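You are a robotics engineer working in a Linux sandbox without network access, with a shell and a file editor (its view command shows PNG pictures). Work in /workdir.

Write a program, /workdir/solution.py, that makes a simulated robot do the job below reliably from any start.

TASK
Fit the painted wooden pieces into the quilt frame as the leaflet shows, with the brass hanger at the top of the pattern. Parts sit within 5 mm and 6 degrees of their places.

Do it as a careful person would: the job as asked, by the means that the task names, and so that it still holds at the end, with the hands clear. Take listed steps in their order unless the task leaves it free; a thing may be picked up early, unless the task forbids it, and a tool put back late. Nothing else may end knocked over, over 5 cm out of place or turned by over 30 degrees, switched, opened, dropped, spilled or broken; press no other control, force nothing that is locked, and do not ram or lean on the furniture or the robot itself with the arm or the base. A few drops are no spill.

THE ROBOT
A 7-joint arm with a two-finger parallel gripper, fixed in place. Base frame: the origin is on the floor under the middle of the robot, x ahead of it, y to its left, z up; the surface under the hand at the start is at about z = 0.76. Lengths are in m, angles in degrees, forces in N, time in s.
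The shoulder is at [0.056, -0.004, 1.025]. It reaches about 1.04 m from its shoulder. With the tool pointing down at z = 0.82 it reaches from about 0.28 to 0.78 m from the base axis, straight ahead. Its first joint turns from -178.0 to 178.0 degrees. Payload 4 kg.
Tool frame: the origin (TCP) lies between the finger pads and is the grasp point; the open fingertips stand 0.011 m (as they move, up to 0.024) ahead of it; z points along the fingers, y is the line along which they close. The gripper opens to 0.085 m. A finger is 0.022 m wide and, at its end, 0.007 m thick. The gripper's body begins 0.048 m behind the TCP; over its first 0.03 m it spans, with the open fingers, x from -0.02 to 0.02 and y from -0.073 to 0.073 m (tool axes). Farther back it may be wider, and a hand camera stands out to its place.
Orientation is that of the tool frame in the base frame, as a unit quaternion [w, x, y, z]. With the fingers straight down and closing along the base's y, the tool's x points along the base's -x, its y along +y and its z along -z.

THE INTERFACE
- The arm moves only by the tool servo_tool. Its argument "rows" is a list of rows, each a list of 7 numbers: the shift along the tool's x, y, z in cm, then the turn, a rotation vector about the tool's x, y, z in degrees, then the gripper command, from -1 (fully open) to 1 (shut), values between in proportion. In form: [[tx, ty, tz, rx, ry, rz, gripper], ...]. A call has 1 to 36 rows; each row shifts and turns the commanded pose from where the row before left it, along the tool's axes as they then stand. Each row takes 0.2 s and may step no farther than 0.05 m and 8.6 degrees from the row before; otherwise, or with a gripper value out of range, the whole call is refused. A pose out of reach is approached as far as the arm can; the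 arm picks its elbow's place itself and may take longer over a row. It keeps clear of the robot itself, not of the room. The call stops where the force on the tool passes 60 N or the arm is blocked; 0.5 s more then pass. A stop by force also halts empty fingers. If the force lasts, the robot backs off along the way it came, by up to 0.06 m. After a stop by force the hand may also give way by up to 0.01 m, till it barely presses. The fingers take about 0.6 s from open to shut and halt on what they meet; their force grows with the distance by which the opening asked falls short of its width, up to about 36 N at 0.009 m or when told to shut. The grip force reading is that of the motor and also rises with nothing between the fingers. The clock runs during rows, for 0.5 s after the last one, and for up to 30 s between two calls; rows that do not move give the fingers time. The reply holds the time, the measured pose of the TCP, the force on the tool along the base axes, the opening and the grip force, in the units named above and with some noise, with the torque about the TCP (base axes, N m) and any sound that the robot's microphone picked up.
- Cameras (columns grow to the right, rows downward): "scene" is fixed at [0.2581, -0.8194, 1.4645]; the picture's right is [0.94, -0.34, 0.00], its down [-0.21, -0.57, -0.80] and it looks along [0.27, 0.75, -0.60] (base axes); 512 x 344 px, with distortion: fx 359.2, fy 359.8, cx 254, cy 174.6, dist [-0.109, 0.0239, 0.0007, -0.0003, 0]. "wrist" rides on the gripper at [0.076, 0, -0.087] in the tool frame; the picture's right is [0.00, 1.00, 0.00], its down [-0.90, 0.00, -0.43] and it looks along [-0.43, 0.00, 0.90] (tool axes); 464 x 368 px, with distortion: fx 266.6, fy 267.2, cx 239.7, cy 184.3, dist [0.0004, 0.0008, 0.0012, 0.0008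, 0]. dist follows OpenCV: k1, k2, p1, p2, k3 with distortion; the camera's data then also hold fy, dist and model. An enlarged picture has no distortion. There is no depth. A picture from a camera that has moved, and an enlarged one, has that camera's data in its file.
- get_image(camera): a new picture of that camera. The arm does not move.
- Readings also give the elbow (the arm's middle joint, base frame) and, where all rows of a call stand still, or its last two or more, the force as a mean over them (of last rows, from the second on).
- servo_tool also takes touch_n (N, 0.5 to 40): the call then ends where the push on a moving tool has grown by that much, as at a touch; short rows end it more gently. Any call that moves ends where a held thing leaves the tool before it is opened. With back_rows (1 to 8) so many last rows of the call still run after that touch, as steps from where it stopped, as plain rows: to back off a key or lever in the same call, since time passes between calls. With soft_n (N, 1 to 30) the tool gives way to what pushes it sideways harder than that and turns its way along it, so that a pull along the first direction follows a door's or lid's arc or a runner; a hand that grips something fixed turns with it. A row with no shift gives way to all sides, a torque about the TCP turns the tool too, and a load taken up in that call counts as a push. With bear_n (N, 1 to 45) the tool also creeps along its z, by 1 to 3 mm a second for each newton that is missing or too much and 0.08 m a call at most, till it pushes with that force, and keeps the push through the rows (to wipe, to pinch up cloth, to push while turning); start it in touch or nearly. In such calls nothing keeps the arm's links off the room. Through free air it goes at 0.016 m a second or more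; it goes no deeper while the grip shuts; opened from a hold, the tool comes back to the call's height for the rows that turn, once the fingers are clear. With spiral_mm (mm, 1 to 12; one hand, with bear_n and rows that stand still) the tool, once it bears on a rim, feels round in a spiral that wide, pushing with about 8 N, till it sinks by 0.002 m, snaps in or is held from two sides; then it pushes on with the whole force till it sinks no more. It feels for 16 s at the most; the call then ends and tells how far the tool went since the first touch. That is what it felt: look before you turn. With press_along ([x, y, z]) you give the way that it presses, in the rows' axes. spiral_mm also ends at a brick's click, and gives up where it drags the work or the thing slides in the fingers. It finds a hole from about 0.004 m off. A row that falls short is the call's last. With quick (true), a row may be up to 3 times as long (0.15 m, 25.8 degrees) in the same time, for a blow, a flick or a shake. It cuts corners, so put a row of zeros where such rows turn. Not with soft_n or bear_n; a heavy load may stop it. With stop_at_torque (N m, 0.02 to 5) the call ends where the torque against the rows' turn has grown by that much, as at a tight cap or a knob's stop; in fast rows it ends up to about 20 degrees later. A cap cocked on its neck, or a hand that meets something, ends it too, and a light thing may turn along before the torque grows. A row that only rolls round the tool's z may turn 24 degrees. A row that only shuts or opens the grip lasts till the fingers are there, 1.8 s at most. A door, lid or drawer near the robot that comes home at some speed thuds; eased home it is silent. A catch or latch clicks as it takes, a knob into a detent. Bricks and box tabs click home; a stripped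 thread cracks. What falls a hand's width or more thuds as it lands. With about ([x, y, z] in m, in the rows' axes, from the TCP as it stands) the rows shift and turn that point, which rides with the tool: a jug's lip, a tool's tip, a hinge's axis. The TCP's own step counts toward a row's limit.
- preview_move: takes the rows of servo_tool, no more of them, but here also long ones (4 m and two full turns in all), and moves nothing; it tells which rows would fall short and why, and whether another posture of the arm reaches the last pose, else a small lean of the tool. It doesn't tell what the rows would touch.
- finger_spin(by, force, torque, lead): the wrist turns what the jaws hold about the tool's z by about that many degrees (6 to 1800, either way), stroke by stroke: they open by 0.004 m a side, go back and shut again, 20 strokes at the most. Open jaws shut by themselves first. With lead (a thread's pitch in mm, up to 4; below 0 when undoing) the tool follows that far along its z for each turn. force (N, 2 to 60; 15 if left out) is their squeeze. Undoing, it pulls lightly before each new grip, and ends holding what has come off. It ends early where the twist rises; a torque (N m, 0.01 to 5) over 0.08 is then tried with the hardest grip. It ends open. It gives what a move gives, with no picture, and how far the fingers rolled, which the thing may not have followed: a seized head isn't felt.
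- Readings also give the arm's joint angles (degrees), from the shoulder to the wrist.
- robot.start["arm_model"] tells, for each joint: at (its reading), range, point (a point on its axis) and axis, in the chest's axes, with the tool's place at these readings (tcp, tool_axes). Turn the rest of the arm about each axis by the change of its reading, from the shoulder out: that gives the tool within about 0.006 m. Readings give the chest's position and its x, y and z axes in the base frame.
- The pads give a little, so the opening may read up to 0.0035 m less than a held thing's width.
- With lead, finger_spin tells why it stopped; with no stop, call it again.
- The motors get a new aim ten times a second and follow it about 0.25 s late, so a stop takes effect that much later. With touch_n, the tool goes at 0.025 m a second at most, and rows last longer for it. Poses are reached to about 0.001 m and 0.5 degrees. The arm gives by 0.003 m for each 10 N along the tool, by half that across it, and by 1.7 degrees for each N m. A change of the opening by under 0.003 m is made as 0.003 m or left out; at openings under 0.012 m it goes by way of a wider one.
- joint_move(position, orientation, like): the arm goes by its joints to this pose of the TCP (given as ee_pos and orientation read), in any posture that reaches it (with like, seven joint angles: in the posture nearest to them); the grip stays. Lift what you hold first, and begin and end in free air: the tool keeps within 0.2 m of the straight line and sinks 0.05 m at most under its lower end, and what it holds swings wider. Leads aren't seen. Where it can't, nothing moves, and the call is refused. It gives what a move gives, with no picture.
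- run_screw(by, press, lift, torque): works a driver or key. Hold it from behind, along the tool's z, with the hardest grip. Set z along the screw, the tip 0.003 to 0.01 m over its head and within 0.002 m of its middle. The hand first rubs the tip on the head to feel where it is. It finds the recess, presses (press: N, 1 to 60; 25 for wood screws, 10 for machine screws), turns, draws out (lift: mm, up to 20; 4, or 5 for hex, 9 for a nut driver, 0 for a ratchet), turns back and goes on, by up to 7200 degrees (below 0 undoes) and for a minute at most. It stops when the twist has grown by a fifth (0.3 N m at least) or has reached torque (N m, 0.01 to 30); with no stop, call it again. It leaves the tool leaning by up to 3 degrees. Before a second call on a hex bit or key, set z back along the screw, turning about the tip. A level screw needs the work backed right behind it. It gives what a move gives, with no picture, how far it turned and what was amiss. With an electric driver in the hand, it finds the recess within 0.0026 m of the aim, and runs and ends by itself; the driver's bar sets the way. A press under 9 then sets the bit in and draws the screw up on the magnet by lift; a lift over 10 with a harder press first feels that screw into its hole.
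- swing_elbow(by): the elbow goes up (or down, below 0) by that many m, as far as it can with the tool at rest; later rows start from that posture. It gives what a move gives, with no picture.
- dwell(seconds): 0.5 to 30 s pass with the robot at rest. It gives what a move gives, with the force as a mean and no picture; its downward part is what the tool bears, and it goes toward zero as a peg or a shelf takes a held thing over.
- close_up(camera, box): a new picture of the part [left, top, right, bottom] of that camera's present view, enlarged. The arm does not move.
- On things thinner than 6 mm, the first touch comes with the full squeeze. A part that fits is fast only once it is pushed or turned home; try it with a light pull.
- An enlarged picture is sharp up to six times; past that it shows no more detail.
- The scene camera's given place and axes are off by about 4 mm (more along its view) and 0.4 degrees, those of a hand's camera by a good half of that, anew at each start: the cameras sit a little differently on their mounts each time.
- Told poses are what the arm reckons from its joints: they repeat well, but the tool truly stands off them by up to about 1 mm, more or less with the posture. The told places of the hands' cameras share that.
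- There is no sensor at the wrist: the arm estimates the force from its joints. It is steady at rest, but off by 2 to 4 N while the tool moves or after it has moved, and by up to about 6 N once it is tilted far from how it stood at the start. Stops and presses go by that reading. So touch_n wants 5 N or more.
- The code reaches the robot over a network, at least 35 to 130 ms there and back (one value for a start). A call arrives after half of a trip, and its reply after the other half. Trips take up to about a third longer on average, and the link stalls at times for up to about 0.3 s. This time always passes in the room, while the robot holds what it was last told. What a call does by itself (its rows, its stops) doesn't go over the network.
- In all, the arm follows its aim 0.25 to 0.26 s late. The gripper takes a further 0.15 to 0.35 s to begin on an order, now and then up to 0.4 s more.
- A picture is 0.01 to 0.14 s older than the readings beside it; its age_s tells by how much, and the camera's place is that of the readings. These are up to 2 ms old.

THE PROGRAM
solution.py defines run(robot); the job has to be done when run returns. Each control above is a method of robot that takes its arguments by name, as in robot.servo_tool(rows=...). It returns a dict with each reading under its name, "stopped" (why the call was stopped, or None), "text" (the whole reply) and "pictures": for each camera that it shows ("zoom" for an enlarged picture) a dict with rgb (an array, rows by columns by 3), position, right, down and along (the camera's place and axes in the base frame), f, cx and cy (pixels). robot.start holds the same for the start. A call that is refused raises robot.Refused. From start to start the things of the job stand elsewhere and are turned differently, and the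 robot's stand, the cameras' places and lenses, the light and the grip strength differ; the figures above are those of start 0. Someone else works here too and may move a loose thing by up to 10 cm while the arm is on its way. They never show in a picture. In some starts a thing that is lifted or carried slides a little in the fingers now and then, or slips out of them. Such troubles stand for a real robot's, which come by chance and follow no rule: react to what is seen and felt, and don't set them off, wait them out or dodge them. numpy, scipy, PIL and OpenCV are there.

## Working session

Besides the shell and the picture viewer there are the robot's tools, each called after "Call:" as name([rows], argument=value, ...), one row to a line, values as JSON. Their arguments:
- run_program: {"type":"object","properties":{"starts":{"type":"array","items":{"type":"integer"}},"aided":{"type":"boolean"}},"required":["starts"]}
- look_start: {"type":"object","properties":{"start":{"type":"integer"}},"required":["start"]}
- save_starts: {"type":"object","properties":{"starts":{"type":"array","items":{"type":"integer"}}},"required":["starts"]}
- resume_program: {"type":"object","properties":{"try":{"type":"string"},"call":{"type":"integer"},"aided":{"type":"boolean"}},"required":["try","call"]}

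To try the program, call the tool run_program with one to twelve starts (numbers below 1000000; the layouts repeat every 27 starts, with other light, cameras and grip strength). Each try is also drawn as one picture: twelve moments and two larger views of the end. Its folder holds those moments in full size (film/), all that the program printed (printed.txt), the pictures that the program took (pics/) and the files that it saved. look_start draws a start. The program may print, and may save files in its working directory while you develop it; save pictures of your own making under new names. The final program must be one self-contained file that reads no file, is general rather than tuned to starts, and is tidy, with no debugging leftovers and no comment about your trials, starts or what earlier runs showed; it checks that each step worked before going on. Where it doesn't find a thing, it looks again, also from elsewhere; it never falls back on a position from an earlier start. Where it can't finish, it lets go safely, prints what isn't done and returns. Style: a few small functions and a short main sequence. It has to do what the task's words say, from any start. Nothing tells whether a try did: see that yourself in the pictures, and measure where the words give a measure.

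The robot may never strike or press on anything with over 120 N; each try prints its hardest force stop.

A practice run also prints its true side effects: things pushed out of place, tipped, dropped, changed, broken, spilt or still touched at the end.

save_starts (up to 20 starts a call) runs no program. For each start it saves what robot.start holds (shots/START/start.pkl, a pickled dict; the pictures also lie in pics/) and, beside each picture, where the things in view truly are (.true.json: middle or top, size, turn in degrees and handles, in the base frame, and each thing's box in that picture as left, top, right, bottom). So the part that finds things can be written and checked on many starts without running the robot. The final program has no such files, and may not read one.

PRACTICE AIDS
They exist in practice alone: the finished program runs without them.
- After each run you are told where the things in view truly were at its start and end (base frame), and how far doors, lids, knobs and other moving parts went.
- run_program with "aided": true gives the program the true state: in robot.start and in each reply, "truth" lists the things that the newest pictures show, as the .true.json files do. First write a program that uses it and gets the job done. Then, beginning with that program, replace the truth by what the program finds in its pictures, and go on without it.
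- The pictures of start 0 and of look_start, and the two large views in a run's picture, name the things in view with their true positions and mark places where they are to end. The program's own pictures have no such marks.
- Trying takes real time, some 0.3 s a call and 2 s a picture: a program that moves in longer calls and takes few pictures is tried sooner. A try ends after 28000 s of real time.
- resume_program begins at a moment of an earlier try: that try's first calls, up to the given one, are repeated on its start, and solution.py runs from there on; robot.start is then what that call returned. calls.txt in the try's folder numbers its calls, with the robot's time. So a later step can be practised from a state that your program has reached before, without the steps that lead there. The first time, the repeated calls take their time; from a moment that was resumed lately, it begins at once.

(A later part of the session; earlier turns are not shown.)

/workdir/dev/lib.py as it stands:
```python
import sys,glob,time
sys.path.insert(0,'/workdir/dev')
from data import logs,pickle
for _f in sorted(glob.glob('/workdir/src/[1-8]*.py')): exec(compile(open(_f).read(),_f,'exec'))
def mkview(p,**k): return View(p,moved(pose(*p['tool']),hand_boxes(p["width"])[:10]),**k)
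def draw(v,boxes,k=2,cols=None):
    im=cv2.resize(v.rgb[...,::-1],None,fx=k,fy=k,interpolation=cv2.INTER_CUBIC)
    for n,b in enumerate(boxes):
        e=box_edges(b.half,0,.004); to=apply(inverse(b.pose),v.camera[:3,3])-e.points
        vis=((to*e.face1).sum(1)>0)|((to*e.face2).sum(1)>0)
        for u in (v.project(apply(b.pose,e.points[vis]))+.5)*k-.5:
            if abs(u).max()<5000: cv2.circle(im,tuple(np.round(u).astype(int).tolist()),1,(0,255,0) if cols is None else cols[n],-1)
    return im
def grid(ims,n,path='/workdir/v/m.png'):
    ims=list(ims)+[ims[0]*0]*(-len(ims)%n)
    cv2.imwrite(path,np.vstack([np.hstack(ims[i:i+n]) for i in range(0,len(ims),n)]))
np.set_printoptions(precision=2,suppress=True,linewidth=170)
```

Call:
run_program(starts=[139,140,142,143,144,145,146,149,152,155,158,141], aided=false)

```text
start 139: the program ran to its end; ended at 819 s after 567 calls; force stops 0; side effects: none; picture: runs/022_start139/film.png
truly, at the start (base frame, m): red center block middle [0.766, -0.226, 0.792], turned -163.0 degrees; short yellow strip middle [0.693, 0.472, 0.787], turned 3.0 degrees; long yellow strip middle [0.692, -0.246, 0.784], turned -87.0 degrees; short teal strip middle [0.439, 0.568, 0.775], turned -123.0 degrees; long teal strip middle [0.535, -0.191, 0.787], turned -167.0 degrees; short orange strip middle [0.507, -0.032, 0.782], turned -87.0 degrees; long orange strip middle [0.566, -0.042, 0.782], turned -87.0 degrees; short blue strip middle [0.417, -0.139, 0.77], turned -32.0 degrees; long blue strip middle [0.669, -0.026, 0.782], turned -61.0 degrees; short cream strip middle [0.631, -0.175, 0.779], turned -91.0 degrees; long cream strip middle [0.626, 0.52, 0.779], turned 3.0 degrees; short brown strip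 middle [0.737, -0.054, 0.779], turned -87.0 degrees; long brown strip middle [0.553, 0.465, 0.779], turned 3.0 degrees; grey project board middle [0.604, 0.147, 0.766], turned -87.0 degrees; coin tube rack middle [0.804, -0.038, 0.804], slid to -0.0 (shut 0.0, open 0.04)
truly, at the end (base frame, m): red center block middle [0.587, 0.317, 0.809], turned -88.0 degrees; short yellow strip middle [0.614, 0.317, 0.804], turned 93.0 degrees; long yellow strip middle [0.6, 0.29, 0.804], turned 3.0 degrees; short teal strip middle [0.56, 0.304, 0.804], turned -87.0 degrees; long teal strip middle [0.584, 0.344, 0.804], turned -177.0 degrees; short orange strip middle [0.639, 0.318, 0.799], turned 93.0 degrees; long orange strip middle [0.601, 0.265, 0.799], turned 3.0 degrees; short blue strip middle [0.534, 0.302, 0.799], turned 93.0 degrees; long blue strip middle [0.583, 0.369, 0.799], turned 3.0 degrees; short cream strip middle [0.665, 0.32, 0.796], turned 93.0 degrees; long cream strip middle [0.603, 0.239, 0.796], turned 3.0 degrees; short brown strip middle [0.509, 0.3, 0.796], turned 93.0 degrees; long brown strip middle [0.582, 0.395, 0.796], turned 3.0 degrees; quilt frame middle [0.604, 0.318, 0.783], turned -87.0 degrees; grey project board middle [0.604, 0.147, 0.766], turned -87.0 degrees; leaflet middle [0.871, 0.29, 0.893], turned -88.0 degrees
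truly, parts that move: coin tube rack slides from 0 (shut) to 40 (open) mm: -0 at the start, -0 to -0 on the way, -0 at the end; coin sorter crank turns from 0 (shut) to 360 (open) degrees: -0 at the start, -0 to -0 on the way, -0 at the end; top right desk drawer slides from 0 (shut) to 297 (open) mm: 0 at the start, 0 to 0 on the way, 0 at the end
short cream strip: it has slipped out of the fingers
All pieces are in place.

start 140: the program ran to its end; ended at 850 s after 575 calls; force stops 0; side effects: none; picture: runs/022_start140/film.png
truly, at the start (base frame, m): red center block middle [0.831, -0.384, 0.773], turned 101.0 degrees; short yellow strip middle [0.801, 0.38, 0.787], turned 179.0 degrees; long yellow strip middle [0.703, -0.325, 0.787], turned -91.0 degrees; short teal strip middle [0.527, 0.426, 0.775], turned 22.0 degrees; long teal strip middle [0.595, -0.37, 0.787], turned 155.0 degrees; short orange strip middle [0.533, -0.169, 0.782], turned -91.0 degrees; long orange strip middle [0.622, -0.162, 0.782], turned -53.0 degrees; short blue strip middle [0.444, -0.228, 0.777], turned 141.0 degrees; long blue strip middle [0.706, -0.198, 0.782], turned -91.0 degrees; short cream strip middle [0.572, -0.295, 0.779], turned 6.0 degrees; long cream strip middle [0.618, 0.369, 0.779], turned 174.0 degrees; short brown strip middle [0.76, -0.209, 0.779], turned -91.0 degrees; long brown strip middle [0.617, 0.323, 0.779], turned -1.0 degrees; grey project board middle [0.643, 0.002, 0.766], turned -91.0 degrees; quilt frame middle [0.656, 0.172, 0.783], turned -91.0 degrees
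truly, at the end (base frame, m): red center block middle [0.639, 0.173, 0.809], turned 89.0 degrees; short yellow strip middle [0.666, 0.171, 0.804], turned -92.0 degrees; long yellow strip middle [0.65, 0.145, 0.804], turned -2.0 degrees; short teal strip middle [0.612, 0.161, 0.804], turned 88.0 degrees; long teal strip middle [0.639, 0.2, 0.804], turned 178.0 degrees; short orange strip middle [0.692, 0.17, 0.799], turned 88.0 degrees; long orange strip middle [0.651, 0.119, 0.799], turned -2.0 degrees; short blue strip middle [0.586, 0.162, 0.799], turned -92.0 degrees; long blue strip middle [0.64, 0.225, 0.799], turned -2.0 degrees; short cream strip middle [0.718, 0.17, 0.796], turned 88.0 degrees; long cream strip middle [0.649, 0.094, 0.796], turned 178.0 degrees; short brown strip middle [0.56, 0.162, 0.796], turned 88.0 degrees; long brown strip middle [0.641, 0.251, 0.796], turned -2.0 degrees; quilt frame middle [0.656, 0.172, 0.783], turned -92.0 degrees; grey project board middle [0.643, 0.002, 0.766], turned -91.0 degrees; leaflet middle [0.918, 0.109, 0.893], turned -91.0 degrees
truly, parts that move: coin tube rack slides from 0 (shut) to 40 (open) mm: -0 at the start, -0 to -0 on the way, -0 at the end; coin sorter crank turns from 0 (shut) to 360 (open) degrees: -0 at the start, -0 to -0 on the way, -0 at the end; stapler arm turns from 0 (shut) to 12 (open) degrees: -0 at the start, -0 to -0 on the way, -0 at the end; top left desk drawer slides from 0 (shut) to 297 (open) mm: 0 at the start, 0 to 0 on the way, 0 at the end
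long cream strip: it no longer lies where it was seen
All pieces are in place.

start 142: the program ran to its end; ended at 845 s after 549 calls; force stops 0; side effects: none; picture: runs/022_start142/film.png
truly, at the start (base frame, m): red center block middle [0.68, -0.197, 0.792], turned 99.0 degrees; short yellow strip middle [0.667, 0.458, 0.787], turned 5.0 degrees; long yellow strip middle [0.55, -0.294, 0.773], turned 175.0 degrees; short teal strip middle [0.406, 0.538, 0.775], turned 111.0 degrees; long teal strip middle [0.572, -0.187, 0.787], turned -85.0 degrees; short orange strip middle [0.409, -0.074, 0.77], turned -39.0 degrees; long orange strip middle [0.56, -0.061, 0.782], turned -85.0 degrees; short blue strip middle [0.485, -0.112, 0.782], turned 88.0 degrees; long blue strip middle [0.661, 0.003, 0.782], turned 90.0 degrees; short cream strip middle [0.624, -0.123, 0.779], turned -85.0 degrees; long cream strip middle [0.633, 0.517, 0.779], turned 167.0 degrees; short brown strip middle [0.731, -0.066, 0.779], turned -85.0 degrees; long brown strip middle [0.527, 0.445, 0.779], turned 5.0 degrees; grey project board middle [0.591, 0.13, 0.766], turned -85.0 degrees
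truly, at the end (base frame, m): red center block middle [0.567, 0.299, 0.809], turned 95.0 degrees; short yellow strip middle [0.593, 0.301, 0.804], turned 96.0 degrees; long yellow strip middle [0.58, 0.273, 0.804], turned -174.0 degrees; short teal strip middle [0.54, 0.284, 0.804], turned 95.0 degrees; long teal strip middle [0.562, 0.326, 0.804], turned 5.0 degrees; short orange strip middle [0.619, 0.302, 0.799], turned 95.0 degrees; long orange strip middle [0.583, 0.247, 0.799], turned 5.0 degrees; short blue strip middle [0.515, 0.281, 0.799], turned -85.0 degrees; long blue strip middle [0.56, 0.351, 0.799], turned 5.0 degrees; short cream strip middle [0.644, 0.305, 0.796], turned 95.0 degrees; long cream strip middle [0.587, 0.222, 0.796], turned -175.0 degrees; short brown strip middle [0.489, 0.279, 0.796], turned 95.0 degrees; long brown strip middle [0.558, 0.377, 0.796], turned 5.0 degrees; quilt frame middle [0.583, 0.3, 0.783], turned -85.0 degrees; grey project board middle [0.591, 0.13, 0.766], turned -85.0 degrees; leaflet middle [0.859, 0.267, 0.893], turned -88.0 degrees
truly, parts that move: coin tube rack slides from 0 (shut) to 40 (open) mm: -0 at the start, -0 to -0 on the way, -0 at the end; coin sorter crank turns from 0 (shut) to 360 (open) degrees: -0 at the start, -0 to -0 on the way, -0 at the end; stapler arm turns from 0 (shut) to 12 (open) degrees: -0 at the start, -0 to -0 on the way, -0 at the end; top right desk drawer slides from 0 (shut) to 297 (open) mm: 0 at the start, 0 to 0 on the way, 0 at the end
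short teal strip: it has slipped out of the fingers
long yellow strip: it has slipped out of the fingers
All pieces are in place.

start 143: the program ran to its end; ended at 753 s after 531 calls; force stops 0; side effects: none; picture: runs/022_start143/film.png
truly, at the start (base frame, m): red center block middle [0.432, -0.294, 0.792], turned -108.0 degrees; short yellow strip middle [0.757, 0.361, 0.787], turned -6.0 degrees; long yellow strip middle [0.633, -0.227, 0.787], turned -86.0 degrees; short teal strip middle [0.461, 0.391, 0.775], turned -172.0 degrees; long teal strip middle [0.538, -0.254, 0.787], turned -96.0 degrees; short orange strip middle [0.441, -0.106, 0.78], turned -39.0 degrees; long orange strip middle [0.551, -0.127, 0.782], turned -96.0 degrees; short blue strip middle [0.482, -0.235, 0.782], turned -96.0 degrees; long blue strip middle [0.634, -0.115, 0.782], turned -80.0 degrees; short cream strip middle [0.642, -0.348, 0.773], turned -7.0 degrees; long cream strip middle [0.697, 0.419, 0.779], turned -6.0 degrees; short brown strip middle [0.718, -0.166, 0.779], turned -96.0 degrees; long brown strip middle [0.617, 0.376, 0.779], turned -6.0 degrees; quilt frame middle [0.645, 0.222, 0.783], turned -96.0 degrees; grey project board middle [0.618, 0.054, 0.766], turned -96.0 degrees
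truly, at the end (base frame, m): red center block middle [0.628, 0.224, 0.809], turned -96.0 degrees; short yellow strip middle [0.654, 0.222, 0.804], turned 84.0 degrees; long yellow strip middle [0.636, 0.196, 0.804], turned -6.0 degrees; short teal strip middle [0.599, 0.215, 0.804], turned -96.0 degrees; long teal strip middle [0.629, 0.252, 0.804], turned -6.0 degrees; short orange strip middle [0.679, 0.218, 0.799], turned 84.0 degrees; long orange strip middle [0.634, 0.171, 0.799], turned -6.0 degrees; short blue strip middle [0.573, 0.218, 0.799], turned 84.0 degrees; long blue strip middle [0.632, 0.277, 0.799], turned -6.0 degrees; short cream strip middle [0.705, 0.216, 0.796], turned 84.0 degrees; long cream strip middle [0.631, 0.145, 0.796], turned -6.0 degrees; short brown strip middle [0.548, 0.22, 0.796], turned 84.0 degrees; long brown strip middle [0.635, 0.302, 0.796], turned -6.0 degrees; quilt frame middle [0.644, 0.223, 0.783], turned -96.0 degrees; grey project board middle [0.618, 0.054, 0.766], turned -96.0 degrees; leaflet middle [0.911, 0.15, 0.893], turned -98.0 degrees
truly, parts that move: coin tube rack slides from 0 (shut) to 40 (open) mm: -0 at the start, -0 to -0 on the way, -0 at the end; coin sorter crank turns from 0 (shut) to 360 (open) degrees: -0 at the start, -0 to -0 on the way, -0 at the end
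All pieces are in place.

start 144: the program ran to its end; ended at 822 s after 568 calls; force stops 0; side effects: none; picture: runs/022_start144/film.png
truly, at the start (base frame, m): red center block middle [0.679, -0.356, 0.792], turned 126.0 degrees; short yellow strip middle [0.832, 0.374, 0.773], turned 7.0 degrees; long yellow strip middle [0.609, -0.14, 0.787], turned -177.0 degrees; short teal strip middle [0.487, 0.42, 0.783], turned -72.0 degrees; long teal strip middle [0.533, -0.3, 0.787], turned -95.0 degrees; short orange strip middle [0.488, -0.155, 0.782], turned -95.0 degrees; long orange strip middle [0.545, -0.174, 0.782], turned -95.0 degrees; short blue strip middle [0.453, -0.253, 0.782], turned 170.0 degrees; long blue strip middle [0.642, -0.254, 0.782], turned -115.0 degrees; short cream strip middle [0.467, -0.386, 0.773], turned 170.0 degrees; long cream strip middle [0.684, 0.374, 0.779], turned -5.0 degrees; short brown strip middle [0.712, -0.21, 0.779], turned -95.0 degrees; long brown strip middle [0.604, 0.33, 0.779], turned -5.0 degrees; grey project board middle [0.609, 0.008, 0.766], turned -95.0 degrees; quilt frame middle [0.634, 0.177, 0.783], turned -95.0 degrees
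truly, at the end (base frame, m): red center block middle [0.618, 0.179, 0.809], turned 175.0 degrees; short yellow strip middle [0.643, 0.176, 0.804], turned -5.0 degrees; long yellow strip middle [0.626, 0.151, 0.804], turned 175.0 degrees; short teal strip middle [0.588, 0.17, 0.804], turned -95.0 degrees; long teal strip middle [0.618, 0.206, 0.804], turned -5.0 degrees; short orange strip middle [0.669, 0.173, 0.799], turned 85.0 degrees; long orange strip middle [0.625, 0.125, 0.799], turned -5.0 degrees; short blue strip middle [0.563, 0.172, 0.799], turned -95.0 degrees; long blue strip middle [0.621, 0.231, 0.799], turned 175.0 degrees; short cream strip middle [0.694, 0.171, 0.796], turned -95.0 degrees; long cream strip middle [0.622, 0.099, 0.796], turned -5.0 degrees; short brown strip middle [0.537, 0.173, 0.796], turned 85.0 degrees; long brown strip middle [0.623, 0.257, 0.796], turned -5.0 degrees; quilt frame middle [0.633, 0.177, 0.783], turned -95.0 degrees; grey project board middle [0.609, 0.008, 0.766], turned -95.0 degrees; leaflet middle [0.878, 0.09, 0.893], turned -95.0 degrees
truly, parts that move: coin tube rack slides from 0 (shut) to 40 (open) mm: -0 at the start, -0 to -0 on the way, -0 at the end; coin sorter crank turns from 0 (shut) to 360 (open) degrees: -0 at the start, -0 to -0 on the way, -0 at the end; stapler arm turns from 0 (shut) to 12 (open) degrees: -0 at the start, -0 to -0 on the way, -0 at the end
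short blue strip: it has slipped out of the fingers
All pieces are in place.

start 145: the program ran to its end; ended at 837 s after 544 calls; force stops 0; side effects: none; picture: runs/022_start145/film.png
truly, at the start (base frame, m): red center block middle [0.714, -0.248, 0.792], turned -171.0 degrees; short yellow strip middle [0.793, 0.388, 0.787], turned -4.0 degrees; long yellow strip middle [0.655, -0.074, 0.787], turned 88.0 degrees; short teal strip middle [0.504, 0.421, 0.775], turned -23.0 degrees; long teal strip middle [0.624, -0.295, 0.787], turned 144.0 degrees; short orange strip middle [0.485, -0.087, 0.778], turned -129.0 degrees; long orange strip middle [0.608, -0.109, 0.782], turned -94.0 degrees; short blue strip middle [0.509, -0.224, 0.782], turned -85.0 degrees; long blue strip middle [0.723, -0.127, 0.782], turned -94.0 degrees; short cream strip middle [0.662, -0.18, 0.779], turned -94.0 degrees; long cream strip middle [0.795, 0.463, 0.776], turned -14.0 degrees; short brown strip middle [0.777, -0.14, 0.779], turned -94.0 degrees; long brown strip middle [0.653, 0.396, 0.779], turned -4.0 degrees; grey project board middle [0.668, 0.075, 0.766], turned -94.0 degrees; quilt frame middle [0.687, 0.244, 0.783], turned -94.0 degrees
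truly, at the end (base frame, m): red center block middle [0.67, 0.246, 0.809], turned -94.0 degrees; short yellow strip middle [0.697, 0.243, 0.804], turned 87.0 degrees; long yellow strip middle [0.679, 0.218, 0.804], turned 176.0 degrees; short teal strip middle [0.642, 0.235, 0.804], turned 86.0 degrees; long teal strip middle [0.67, 0.272, 0.804], turned 176.0 degrees; short orange strip middle [0.722, 0.241, 0.799], turned -94.0 degrees; long orange strip middle [0.679, 0.192, 0.799], turned -4.0 degrees; short blue strip middle [0.616, 0.236, 0.799], turned 86.0 degrees; long blue strip middle [0.672, 0.298, 0.799], turned -4.0 degrees; short cream strip middle [0.748, 0.24, 0.796], turned 86.0 degrees; long cream strip middle [0.678, 0.166, 0.796], turned -4.0 degrees; short brown strip middle [0.591, 0.238, 0.796], turned -94.0 degrees; long brown strip middle [0.674, 0.324, 0.796], turned -4.0 degrees; quilt frame middle [0.687, 0.244, 0.783], turned -94.0 degrees; grey project board middle [0.668, 0.075, 0.766], turned -94.0 degrees; leaflet middle [0.96, 0.181, 0.893], turned -96.0 degrees
truly, parts that move: coin tube rack slides from 0 (shut) to 40 (open) mm: -0 at the start, -0 to -0 on the way, -0 at the end; coin sorter crank turns from 0 (shut) to 360 (open) degrees: -0 at the start, -0 to -0 on the way, -0 at the end; stapler arm turns from 0 (shut) to 12 (open) degrees: -0 at the start, -0 to -0 on the way, -0 at the end
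All pieces are in place.

start 146: the program ran to its end; ended at 922 s after 591 calls; force stops 0; side effects: none; picture: runs/022_start146/film.png
truly, at the start (base frame, m): red center block middle [0.505, -0.278, 0.792], turned 17.0 degrees; short yellow strip middle [0.762, 0.406, 0.787], turned -5.0 degrees; long yellow strip middle [0.753, -0.298, 0.785], turned -6.0 degrees; short teal strip middle [0.477, 0.479, 0.773], turned -133.0 degrees; long teal strip middle [0.735, -0.231, 0.787], turned -13.0 degrees; short orange strip middle [0.431, -0.062, 0.773], turned 92.0 degrees; long orange strip middle [0.564, -0.085, 0.782], turned -95.0 degrees; short blue strip middle [0.402, -0.19, 0.77], turned 77.0 degrees; long blue strip middle [0.678, -0.107, 0.782], turned -95.0 degrees; short cream strip middle [0.61, -0.22, 0.779], turned -178.0 degrees; long cream strip middle [0.702, 0.463, 0.779], turned -5.0 degrees; short brown strip middle [0.731, -0.121, 0.779], turned -95.0 degrees; long brown strip middle [0.623, 0.418, 0.779], turned -5.0 degrees; quilt frame middle [0.652, 0.265, 0.783], turned -95.0 degrees
truly, at the end (base frame, m): red center block middle [0.634, 0.267, 0.809], turned 85.0 degrees; short yellow strip middle [0.661, 0.265, 0.804], turned 85.0 degrees; long yellow strip middle [0.644, 0.24, 0.804], turned -5.0 degrees; short teal strip middle [0.606, 0.257, 0.804], turned -95.0 degrees; long teal strip middle [0.636, 0.295, 0.804], turned -5.0 degrees; short orange strip middle [0.687, 0.262, 0.799], turned 85.0 degrees; long orange strip middle [0.642, 0.214, 0.799], turned -5.0 degrees; short blue strip middle [0.581, 0.259, 0.799], turned -95.0 degrees; long blue strip middle [0.639, 0.32, 0.799],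 turned -5.0 degrees; short cream strip middle [0.713, 0.26, 0.796], turned -95.0 degrees; long cream strip middle [0.64, 0.188, 0.796], turned -5.0 degrees; short brown strip middle [0.555, 0.262, 0.796], turned 85.0 degrees; long brown strip middle [0.641, 0.345, 0.796], turned -5.0 degrees; quilt frame middle [0.651, 0.266, 0.783], turned -95.0 degrees; grey project board middle [0.628, 0.097, 0.766], turned -95.0 degrees; leaflet middle [0.916, 0.188, 0.893], turned -98.0 degrees
truly, parts that move: coin tube rack slides from 0 (shut) to 40 (open) mm: -0 at the start, -0 to -0 on the way, -0 at the end; coin sorter crank turns from 0 (shut) to 360 (open) degrees: -0 at the start, -0 to -0 on the way, -0 at the end
long cream strip: it has slipped out of the fingers
All pieces are in place.

start 149: the program ran to its end; ended at 753 s after 507 calls; force stops 0; side effects: none; picture: runs/022_start149/film.png
truly, at the start (base frame, m): red center block middle [0.785, -0.299, 0.792], turned 3.0 degrees; short yellow strip middle [0.706, 0.394, 0.787], turned 101.0 degrees; long yellow strip middle [0.648, -0.356, 0.773], turned 32.0 degrees; short teal strip middle [0.429, 0.426, 0.775], turned -141.0 degrees; long teal strip middle [0.558, -0.309, 0.787], turned -77.0 degrees; short orange strip middle [0.542, -0.123, 0.782], turned -86.0 degrees; long orange strip middle [0.601, -0.132, 0.782], turned -86.0 degrees; short blue strip middle [0.513, -0.202, 0.782], turned -164.0 degrees; long blue strip middle [0.717, -0.135, 0.782], turned -86.0 degrees; short cream strip middle [0.663, -0.196, 0.779], turned -86.0 degrees; long cream strip middle [0.653, 0.431, 0.779], turned 4.0 degrees; short brown strip middle [0.772, -0.142, 0.779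], turned -86.0 degrees; long brown strip middle [0.582, 0.375, 0.779], turned 4.0 degrees; quilt frame middle [0.634, 0.228, 0.783], turned -86.0 degrees
truly, at the end (base frame, m): red center block middle [0.618, 0.228, 0.809], turned 3.0 degrees; short yellow strip middle [0.644, 0.23, 0.804], turned -176.0 degrees; long yellow strip middle [0.63, 0.201, 0.804], turned -176.0 degrees; short teal strip middle [0.591, 0.214, 0.804], turned -86.0 degrees; long teal strip middle [0.615, 0.254, 0.804], turned 4.0 degrees; short orange strip middle [0.67, 0.229, 0.799], turned 94.0 degrees; long orange strip middle [0.634, 0.175, 0.799], turned 4.0 degrees; short blue strip middle [0.565, 0.212, 0.799], turned -86.0 degrees; long blue strip middle [0.614, 0.28, 0.799], turned 4.0 degrees; short cream strip middle [0.695, 0.232, 0.796], turned 94.0 degrees; long cream strip middle [0.635, 0.15, 0.796], turned 4.0 degrees; short brown strip middle [0.54, 0.21, 0.796], turned 94.0 degrees; long brown strip middle [0.612, 0.305, 0.796], turned 4.0 degrees; quilt frame middle [0.634, 0.228, 0.783], turned -86.0 degrees; grey project board middle [0.636, 0.058, 0.766], turned -86.0 degrees; leaflet middle [0.913, 0.188, 0.893], turned -86.0 degrees
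truly, parts that move: coin tube rack slides from 0 (shut) to 40 (open) mm: -0 at the start, -0 to -0 on the way, -0 at the end; stapler arm turns from 0 (shut) to 12 (open) degrees: -0 at the start, -0 to -0 on the way, -0 at the end; coin sorter crank turns from 0 (shut) to 360 (open) degrees: -0 at the start, -0 to -0 on the way, -0 at the end
All pieces are in place.

start 152: the program ran to its end; ended at 798 s after 538 calls; force stops 0; side effects: none; picture: runs/022_start152/film.png
truly, at the start (base frame, m): red center block middle [0.756, -0.409, 0.773], turned -1.0 degrees; short yellow strip middle [0.843, 0.319, 0.773], turned 72.0 degrees; long yellow strip middle [0.637, -0.368, 0.787], turned 101.0 degrees; short teal strip middle [0.448, 0.29, 0.775], turned -40.0 degrees; long teal strip middle [0.552, -0.358, 0.787], turned -92.0 degrees; short orange strip middle [0.423, -0.24, 0.778], turned -80.0 degrees; long orange strip middle [0.543, -0.202, 0.782], turned -96.0 degrees; short blue strip middle [0.473, -0.309, 0.782], turned -96.0 degrees; long blue strip middle [0.657, -0.226, 0.782], turned -96.0 degrees; short cream strip middle [0.606, -0.158, 0.779], turned -101.0 degrees; long cream strip middle [0.694, 0.342, 0.779], turned -6.0 degrees; short brown strip middle [0.71, -0.242, 0.779], turned -96.0 degrees; long brown strip middle [0.614, 0.3, 0.779], turned -6.0 degrees
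truly, at the end (base frame, m): red center block middle [0.623, 0.149, 0.809], turned 84.0 degrees; short yellow strip middle [0.649, 0.146, 0.804], turned -6.0 degrees; long yellow strip middle [0.631, 0.12, 0.804], turned 174.0 degrees; short teal strip middle [0.594, 0.139, 0.804], turned 84.0 degrees; long teal strip middle [0.624, 0.176, 0.804], turned -6.0 degrees; short orange strip middle [0.675, 0.142, 0.799], turned 84.0 degrees; long orange strip middle [0.628, 0.095, 0.799], turned -6.0 degrees; short blue strip middle [0.569, 0.143, 0.799], turned 84.0 degrees; long blue strip middle [0.628, 0.201, 0.799], turned -6.0 degrees; short cream strip middle [0.7, 0.139, 0.796], turned 84.0 degrees; long cream strip middle [0.626, 0.069, 0.796], turned -6.0 degrees; short brown strip middle [0.543, 0.145, 0.796], turned 84.0 degrees; long brown strip middle [0.631, 0.227, 0.796], turned -6.0 degrees; quilt frame middle [0.639, 0.147, 0.783], turned -96.0 degrees; grey project board middle [0.612, -0.022, 0.766], turned -96.0 degrees; leaflet middle [0.888, 0.056, 0.893], turned -95.0 degrees
truly, parts that move: coin tube rack slides from 0 (shut) to 40 (open) mm: -0 at the start, -0 to -0 on the way, -0 at the end; stapler arm turns from 0 (shut) to 12 (open) degrees: -0 at the start, -0 to -0 on the way, -0 at the end; coin sorter crank turns from 0 (shut) to 360 (open) degrees: -0 at the start, -0 to -0 on the way, -0 at the end; top right desk drawer slides from 0 (shut) to 297 (open) mm: 0 at the start, 0 to 0 on the way, 0 at the end
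All pieces are in place.

start 155: the program ran to its end; ended at 2045 s after 1205 calls; force stops 0; side effects: none; picture: runs/022_start155/film.png
truly, at the start (base frame, m): red center block middle [0.82, -0.275, 0.773], turned -10.0 degrees; short yellow strip middle [0.672, 0.438, 0.787], turned 5.0 degrees; long yellow strip middle [0.693, -0.208, 0.787], turned -85.0 degrees; short teal strip middle [0.388, 0.484, 0.775], turned 23.0 degrees; long teal strip middle [0.583, -0.2, 0.787], turned -97.0 degrees; short orange strip middle [0.506, -0.073, 0.782], turned -85.0 degrees; long orange strip middle [0.603, -0.032, 0.782], turned -123.0 degrees; short blue strip middle [0.42, -0.19, 0.77], turned 55.0 degrees; long blue strip middle [0.681, -0.081, 0.782], turned -85.0 degrees; short cream strip middle [0.637, -0.187, 0.779], turned 100.0 degrees; long cream strip middle [0.551, 0.525, 0.767], turned -175.0 degrees; short brown strip middle [0.736, -0.086, 0.779], turned -85.0 degrees; long brown strip middle [0.532, 0.425, 0.779], turned 5.0 degrees; grey project board middle [0.595, 0.11, 0.766], turned -85.0 degrees; quilt frame middle [0.589, 0.28, 0.783], turned -85.0 degrees
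truly, at the end (base frame, m): red center block middle [0.84, -0.287, 0.773], turned 41.0 degrees; short yellow strip middle [0.598, 0.279, 0.804], turned 96.0 degrees; long yellow strip middle [0.585, 0.252, 0.804], turned 5.0 degrees; short teal strip middle [0.545, 0.261, 0.804], turned 95.0 degrees; long teal strip middle [0.567, 0.305, 0.804], turned 5.0 degrees; short orange strip middle [0.623, 0.282, 0.799], turned 95.0 degrees; long orange strip middle [0.588, 0.226, 0.799], turned -175.0 degrees; short blue strip middle [0.519, 0.26, 0.799], turned 95.0 degrees; long blue strip middle [0.566, 0.33, 0.799], turned 5.0 degrees; short cream strip middle [0.649, 0.285, 0.796], turned -85.0 degrees; long cream strip middle [0.59, 0.201, 0.796], turned -175.0 degrees; short brown strip middle [0.494, 0.258, 0.796], turned 95.0 degrees; long brown strip middle [0.563, 0.356, 0.796], turned 5.0 degrees; quilt frame middle [0.587, 0.279, 0.783], turned -85.0 degrees; grey project board middle [0.595, 0.109, 0.766], turned -85.0 degrees; leaflet middle [0.862, 0.241, 0.893], turned -85.0 degrees
truly, parts that move: coin tube rack slides from 0 (shut) to 40 (open) mm: -0 at the start, -0 to -0 on the way, -0 at the end; coin sorter crank turns from 0 (shut) to 360 (open) degrees: -0 at the start, -0 to -0 on the way, -0 at the end; top right desk drawer slides from 0 (shut) to 297 (open) mm: 0 at the start, 0 to 0 on the way, 0 at the end
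short blue strip: it has slipped out of the fingers
red center block: the fingers didn't close on it
red center block: there is no room to grip it
red center block: there is no room to grip it
red center block: there is no room to grip it
red center block: there is no room to grip it
red center block: there is no room to grip it
red center block: it isn't to be seen
red center block: there is no room to grip it
red center block: there is no room to grip it
Not in place: red center block

start 158: the program ran to its end; ended at 880 s after 571 calls; force stops 0; side effects: none; picture: runs/022_start158/film.png
truly, at the start (base frame, m): red center block middle [0.778, -0.449, 0.773], turned -113.0 degrees; short yellow strip middle [0.768, 0.238, 0.787], turned -7.0 degrees; long yellow strip middle [0.688, -0.477, 0.783], turned 62.0 degrees; short teal strip middle [0.488, 0.297, 0.775], turned 15.0 degrees; long teal strip middle [0.403, -0.375, 0.773], turned -97.0 degrees; short orange strip middle [0.419, -0.225, 0.777], turned -26.0 degrees; long orange strip middle [0.557, -0.248, 0.782], turned -97.0 degrees; short blue strip middle [0.487, -0.354, 0.782], turned -97.0 degrees; long blue strip middle [0.66, -0.338, 0.782], turned -85.0 degrees; short cream strip middle [0.607, -0.322, 0.779], turned -97.0 degrees; long cream strip middle [0.709, 0.296, 0.779], turned -7.0 degrees; short brown strip middle [0.724, -0.288, 0.779], turned -97.0 degrees; long brown strip middle [0.629, 0.254, 0.779], turned -7.0 degrees; quilt frame middle [0.655, 0.1, 0.783], turned -97.0 degrees
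truly, at the end (base frame, m): red center block middle [0.637, 0.103, 0.809], turned -7.0 degrees; short yellow strip middle [0.664, 0.099, 0.804], turned 83.0 degrees; long yellow strip middle [0.645, 0.074, 0.804], turned 173.0 degrees; short teal strip middle [0.609, 0.094, 0.804], turned 83.0 degrees; long teal strip middle [0.639, 0.129, 0.804], turned 173.0 degrees; short orange strip middle [0.689, 0.095, 0.799], turned 83.0 degrees; long orange strip middle [0.643, 0.048, 0.799], turned -7.0 degrees; short blue strip middle [0.583, 0.096, 0.799], turned 83.0 degrees; long blue strip middle [0.642, 0.155, 0.799], turned -7.0 degrees; short cream strip middle [0.715, 0.093, 0.796], turned 83.0 degrees; long cream strip middle [0.641, 0.023, 0.796], turned -7.0 degrees; short brown strip middle [0.558, 0.099, 0.796], turned 83.0 degrees; long brown strip middle [0.646, 0.18, 0.796], turned -7.0 degrees; quilt frame middle [0.654, 0.1, 0.783], turned -97.0 degrees; grey project board middle [0.626, -0.067, 0.766], turned -97.0 degrees; leaflet middle [0.906, 0.013, 0.893], turned -94.0 degrees
truly, parts that move: coin tube rack slides from 0 (shut) to 40 (open) mm: -0 at the start, -0 to -0 on the way, -0 at the end; stapler arm turns from 0 (shut) to 12 (open) degrees: -0 at the start, -0 to -0 on the way, -0 at the end; coin sorter crank turns from 0 (shut) to 360 (open) degrees: -0 at the start, -0 to -0 on the way, -0 at the end; top right desk drawer slides from 0 (shut) to 297 (open) mm: 0 at the start, 0 to 0 on the way, 0 at the end
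short blue strip: it no longer lies where it was seen
All pieces are in place.

start 141: the program ran to its end; ended at 1312 s after 672 calls; force stops 0; side effects: none; picture: runs/022_start141/film.png
truly, at the start (base frame, m): red center block middle [0.79, -0.348, 0.773], turned 111.0 degrees; short yellow strip middle [0.768, 0.425, 0.773], turned 10.0 degrees; long yellow strip middle [0.648, -0.16, 0.787], turned -34.0 degrees; short teal strip middle [0.441, 0.447, 0.783], turned 139.0 degrees; long teal strip middle [0.606, -0.252, 0.787], turned -84.0 degrees; short orange strip middle [0.454, -0.251, 0.77], turned -42.0 degrees; long orange strip middle [0.552, -0.16, 0.782], turned 9.0 degrees; short blue strip middle [0.547, -0.245, 0.782], turned -84.0 degrees; long blue strip middle [0.709, -0.124, 0.782], turned -84.0 degrees; short cream strip middle [0.661, -0.306, 0.779], turned 103.0 degrees; long cream strip middle [0.62, 0.439, 0.779], turned 6.0 degrees; short brown strip middle [0.776, -0.168, 0.779], turned -85.0 degrees; long brown strip middle [0.551, 0.38, 0.779], turned 6.0 degrees; quilt frame middle [0.61, 0.235, 0.783], turned -84.0 degrees; grey project board middle [0.619, 0.065, 0.766], turned -84.0 degrees; folded booklet middle [0.506, 0.692, 0.761], turned 11.0 degrees
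truly, at the end (base frame, m): red center block middle [0.79, -0.348, 0.773], turned 111.0 degrees; long yellow strip middle [0.607, 0.208, 0.804], turned 6.0 degrees; short teal strip middle [0.567, 0.219, 0.804], turned -84.0 degrees; long teal strip middle [0.588, 0.26, 0.804], turned 6.0 degrees; short orange strip middle [0.645, 0.238, 0.799], turned 96.0 degrees; long orange strip middle [0.61, 0.182, 0.799], turned 6.0 degrees; short blue strip middle [0.541, 0.216, 0.799], turned 96.0 degrees; long blue strip middle [0.586, 0.286, 0.799], turned 6.0 degrees; short cream strip middle [0.67, 0.241, 0.796], turned -84.0 degrees; long cream strip middle [0.613, 0.157, 0.796], turned 6.0 degrees; short brown strip middle [0.516, 0.213, 0.796], turned 96.0 degrees; long brown strip middle [0.584, 0.311, 0.796], turned 6.0 degrees; quilt frame middle [0.609, 0.235, 0.783], turned -84.0 degrees; grey project board middle [0.619, 0.065, 0.766], turned -84.0 degrees; leaflet middle [0.87, 0.193, 0.893], turned -84.0 degrees
truly, parts that move: coin tube rack slides from 0 (shut) to 40 (open) mm: -0 at the start, -0 to -0 on the way, -0 at the end; stapler arm turns from 0 (shut) to 12 (open) degrees: -0 at the start, -0 to -0 on the way, -0 at the end; coin sorter crank turns from 0 (shut) to 360 (open) degrees: -0 at the start, -0 to -0 on the way, -0 at the end; top right desk drawer slides from 0 (shut) to 297 (open) mm: 0 at the start, 0 to 0 on the way, 0 at the end
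short blue strip: it no longer lies where it was seen
short yellow strip: the fingers didn't close on it
short yellow strip: the fingers didn't close on it
short yellow strip: the fingers didn't close on it
short yellow strip: it no longer lies where it was seen
short yellow strip: there is no room to grip it
short yellow strip: there is no room to grip it
short yellow strip: there is no room to grip it
short yellow strip: there is no room to grip it
short yellow strip: there is no room to grip it
Not in place: short yellow strip, red center block
```

```bash
cd /workdir; ls runs/022_start155/pics | wc -l; ls runs/022_start155/pics | head -4; cat runs/022_start155/pics/$(ls runs/022_start155/pics | grep json | sed -n 10p) | head -c 900; echo; cat dev/rec.py; cat dev/x.sh; cat dev/t_plan.py
```

```text
814
000_scene.json
000_scene.png
000_wrist.json
000_wrist.png
{"position": [0.7253, -0.2497, 1.1115], "right": [-0.35, -0.9367, -0.0018], "down": [-0.9036, 0.3372, 0.2641], "along": [-0.2468, 0.0941, -0.9645], "f": 266.6, "cx": 239.7, "cy": 184.3, "fy": 267.2, "dist": [0.0004, 0.0008, 0.0012, 0.0008, 0], "model": "radial", "age_s": 0.094}
from lib import *
def load_rec(run):
    f=f'/workdir/runs/{run}/rec.pkl'; start,rec=pickle.load(open(f,'rb'))
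    truth={t['name']:t for t in start.get('truth') or []}; last=start; out={}
    for i,(n,k,q) in enumerate(rec,1):
        if 'ee_pos' in q: last=q
        for t in q.get('truth') or []: truth[t['name']]=t
        if n=='get_image':
            w,x,y,z=last['orientation']; tool=pose(last['ee_pos'],Rotation.from_quat([x,y,z,w]).as_matrix())
            out[i]=(q['pictures']['wrist'],tool,last['gripper_width'],dict(truth))
    return start,rec,out
def view_of(item,mount=np.eye(4),balance=np.ones(3)):
    p,tool,w,_=item; p={**p,'rgb':cv2.imdecode(p['rgb'],1)}
    return View(p,moved(tool,hand_boxes(w)[:10]),mount,balance)
PIECES={r[0]:r for r in LEAFLET}
def true_pose(p,t,ground=None):
    tilt=min(t['tilt'],180-t['tilt']); c=np.array(t['centre']); best=None
    for ax in 'xy':
      for s in (1,-1):
        for dy in (0,90) if p.half[0]<.015 else (0,):
            P=pose(c,turn('z',t['yaw']+dy)@turn(ax,s*tilt)); b=Box(P,p.half)
            e=abs(underside(b)-t['foot_top_z'][0])+(max(0,-gaps([b],ground).min()) if ground else 0)
            if best is None or e<best[0]-1e-6: best=(e,P)
    return best[1]
def show(v,p,P,k=4,pad=25,**m):
    e=box_edges(p.half); h,n,pts,slope,off,clear,w=match_edges(v,e,P[None],2,colour=p.colour,**m)
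    u=v.project(corners(Box(P,p.half))); c=(u.min(0)+u.max(0))/2; r=int(np.ptp(u,axis=0).max()/2+pad); k=600/(2*r)
    M=np.array([[k,0,300-k*c[0]],[0,k,300-k*c[1]]]); im=cv2.warpAffine(v.rgb[...,::-1],M,(600,600),flags=cv2.INTER_CUBIC)
    for q,cl,o in zip(v.project(pts),clear,off):
        s=cl*np.exp(-.5*(o/.8)**2); cv2.circle(im,tuple((M@[*q,1]).round().astype(int).tolist()),2,(0,int(255*min(1,2*s)),int(255*min(1,2-2*s))),-1)
    for l in np.unique(e.line[n]):
        m_=e.line[n]==l; print('   line',l,'w',w[m_].sum().round(1),'clear',clear[m_].mean().round(2),'off',np.median(off[m_]).round(2))
    return im
def scene_of(run,call):
    """Scene, mount and balance as at a call of a recorded run; poses from the truth."""
    start,rec,out=load_rec(run); ks=sorted(out)
    first=[view_of(out[k]) for k in ks[:11]]
    sc=Scene(spot_board(View(start['pictures']['scene']))); sc.board=fit_board(first[:8],sc.board); bal=white_balance(first[:8],sc.board)
    for v in first: v.balance=bal
    fr,_=spot_frame(first[:8],sc.board); mount=calibrate(first,fr)
    for v in first: v.camera=v.told@mount
    sc.frame=fr; sc.frame=fit_frame(first[8:],sc)[0]; sc.board=fit_board(first[:8],sc.board); sc.leaflet=fit_leaflet(first[:8],sc.board)
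    th=out[max(k for k in ks if k<=call)][3]
    for p in sc.pieces:
        if p.name in th:
            p.pose=true_pose(p,th[p.name],sc.ground()+frame_boxes(sc.frame))
            if np.linalg.norm((p.pose-sc.frame@p.place)[:3,3])<.004: p.seated=True; p.pose=sc.frame@p.place
    return sc,(lambda k:view_of(out[k],mount,bal)),out,start,rec
#!/bin/sh
# run a scratch script with dev on the path
cp "$1" /workdir/dev/_scratch_$$.py; shift; cd /workdir/dev; python3 _scratch_$$.py "$@"; rm -f _scratch_$$.py
from t_near import *
import types
S0=pickle.load(open('/workdir/shots/0/start.pkl','rb'))
def make(i):
    B,th=layouts()[i]; sc=Scene(B); sc.frame=B@pose([-.009,.17,FLOOR_Z-BOARD_Z])
    if 'leaflet' in th: sc.leaflet=pose(th['leaflet']['centre'],turn('z',wrap(th['leaflet']['yaw']+90))@turn('y',-54))
    else: sc.leaflet=B@pose([.275,.105,.1205],turn('y',-54))
    for p in sc.pieces:
        t=th[p.name]; tilt=min(t['tilt'],180-t['tilt']); c=np.array(t['centre'])
        best=None
        for ax in 'xy':
          for s in (1,-1):
            for dy in (0,90) if p.half[0]<.015 else (0,):
                R=turn('z',t['yaw']+dy)@turn(ax,s*tilt); P=pose(c,R); b=Box(P,p.half)
                e=abs(underside(b)-t['foot_top_z'][0])+max(0,-gaps([b],sc.ground()).min())
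                if best is None or e<best[0]-1e-6: best=(e,P)
        p.pose=best[1]
        if tilt in(0,90): p.pose=resting(p.half,c,p.pose[:3,:3],DESK_Z if t['foot_top_z'][0]<.766 else BOARD_Z)
    arm=Arm(types.SimpleNamespace(start=S0)); return arm,sc
def tell(arm,p,plan):
    g=plan.grip; lean=np.degrees(np.linalg.norm(arm.attitude(g.tool)[0])); mis=distance(p.pose,g.tool@g.held)[1]
    s=f'w{g.width*1e3:.0f} lean{lean:.0f} mis{mis:.0f} tw{arm.attitude(g.tool)[2]:.0f}'
    if plan.action=="lay":
        t=plan.end@inverse(g.held); s+=f' -> lean{np.degrees(np.linalg.norm(arm.attitude(t)[0])):.0f} left{levelled(plan.end[:3,:3])[1]:.0f}/{np.degrees(np.arccos(min(1,abs(plan.end[2,2])))):.0f} drop{(underside(Box(plan.end,p.half))-BOARD_Z)*1e3:.0f}'
    return s
def simulate(arm,sc,name):
    for goal in sc.pieces:
        for step in range(6):
            t0=time.time(); ch=choose(arm,sc,goal,True,2); dt=time.time()-t0
            if ch is None: print(name,goal.name,'NO PLAN',round(dt,1),apply(inverse(sc.board),goal.pose[:3,3])*1e3,levelled(goal.pose[:3,:3])[1]); break
            p,plan=ch
            if plan.action=="seat": break
            g=plan.grip; room=clearance([g.tool,backed(g.tool,APPROACH)],hand_boxes(g.opening),sc.fixtures())
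            if dt>3 or p is not goal or room<.01 or plan.action=='push' or step>1 or p.name=='short brown strip': print(name,p.name,'' if p is goal else 'BLOCKER',tell(arm,p,plan),f'off{np.linalg.norm((g.tool-p.pose)[:2,3])*1e3:.0f} room{room*1e3:.0f} {dt:.1f}s',flush=True)
            r=plan.end[:3,:3]
            if plan.action=='push': print('    push',(plan.end-p.pose)[:3,3]@sc.board[:3,:3]*1e3); p.pose=plan.end; continue
            if abs(p.pose[2,:3]).argmax()!=2 and abs(r[2,2])>.5: r=rotation_from(swing(r[:,2]*np.sign(r[2,2]),UP))@r
            p.pose=resting(p.half,plan.end[:3,3],r,BOARD_Z)
        else: print(name,goal.name,'LOOP')
        goal.pose=sc.frame@goal.place; goal.seated=True
if __name__=='__main__':
    for i in map(int,sys.argv[1:]): simulate(*make(i),i)
```

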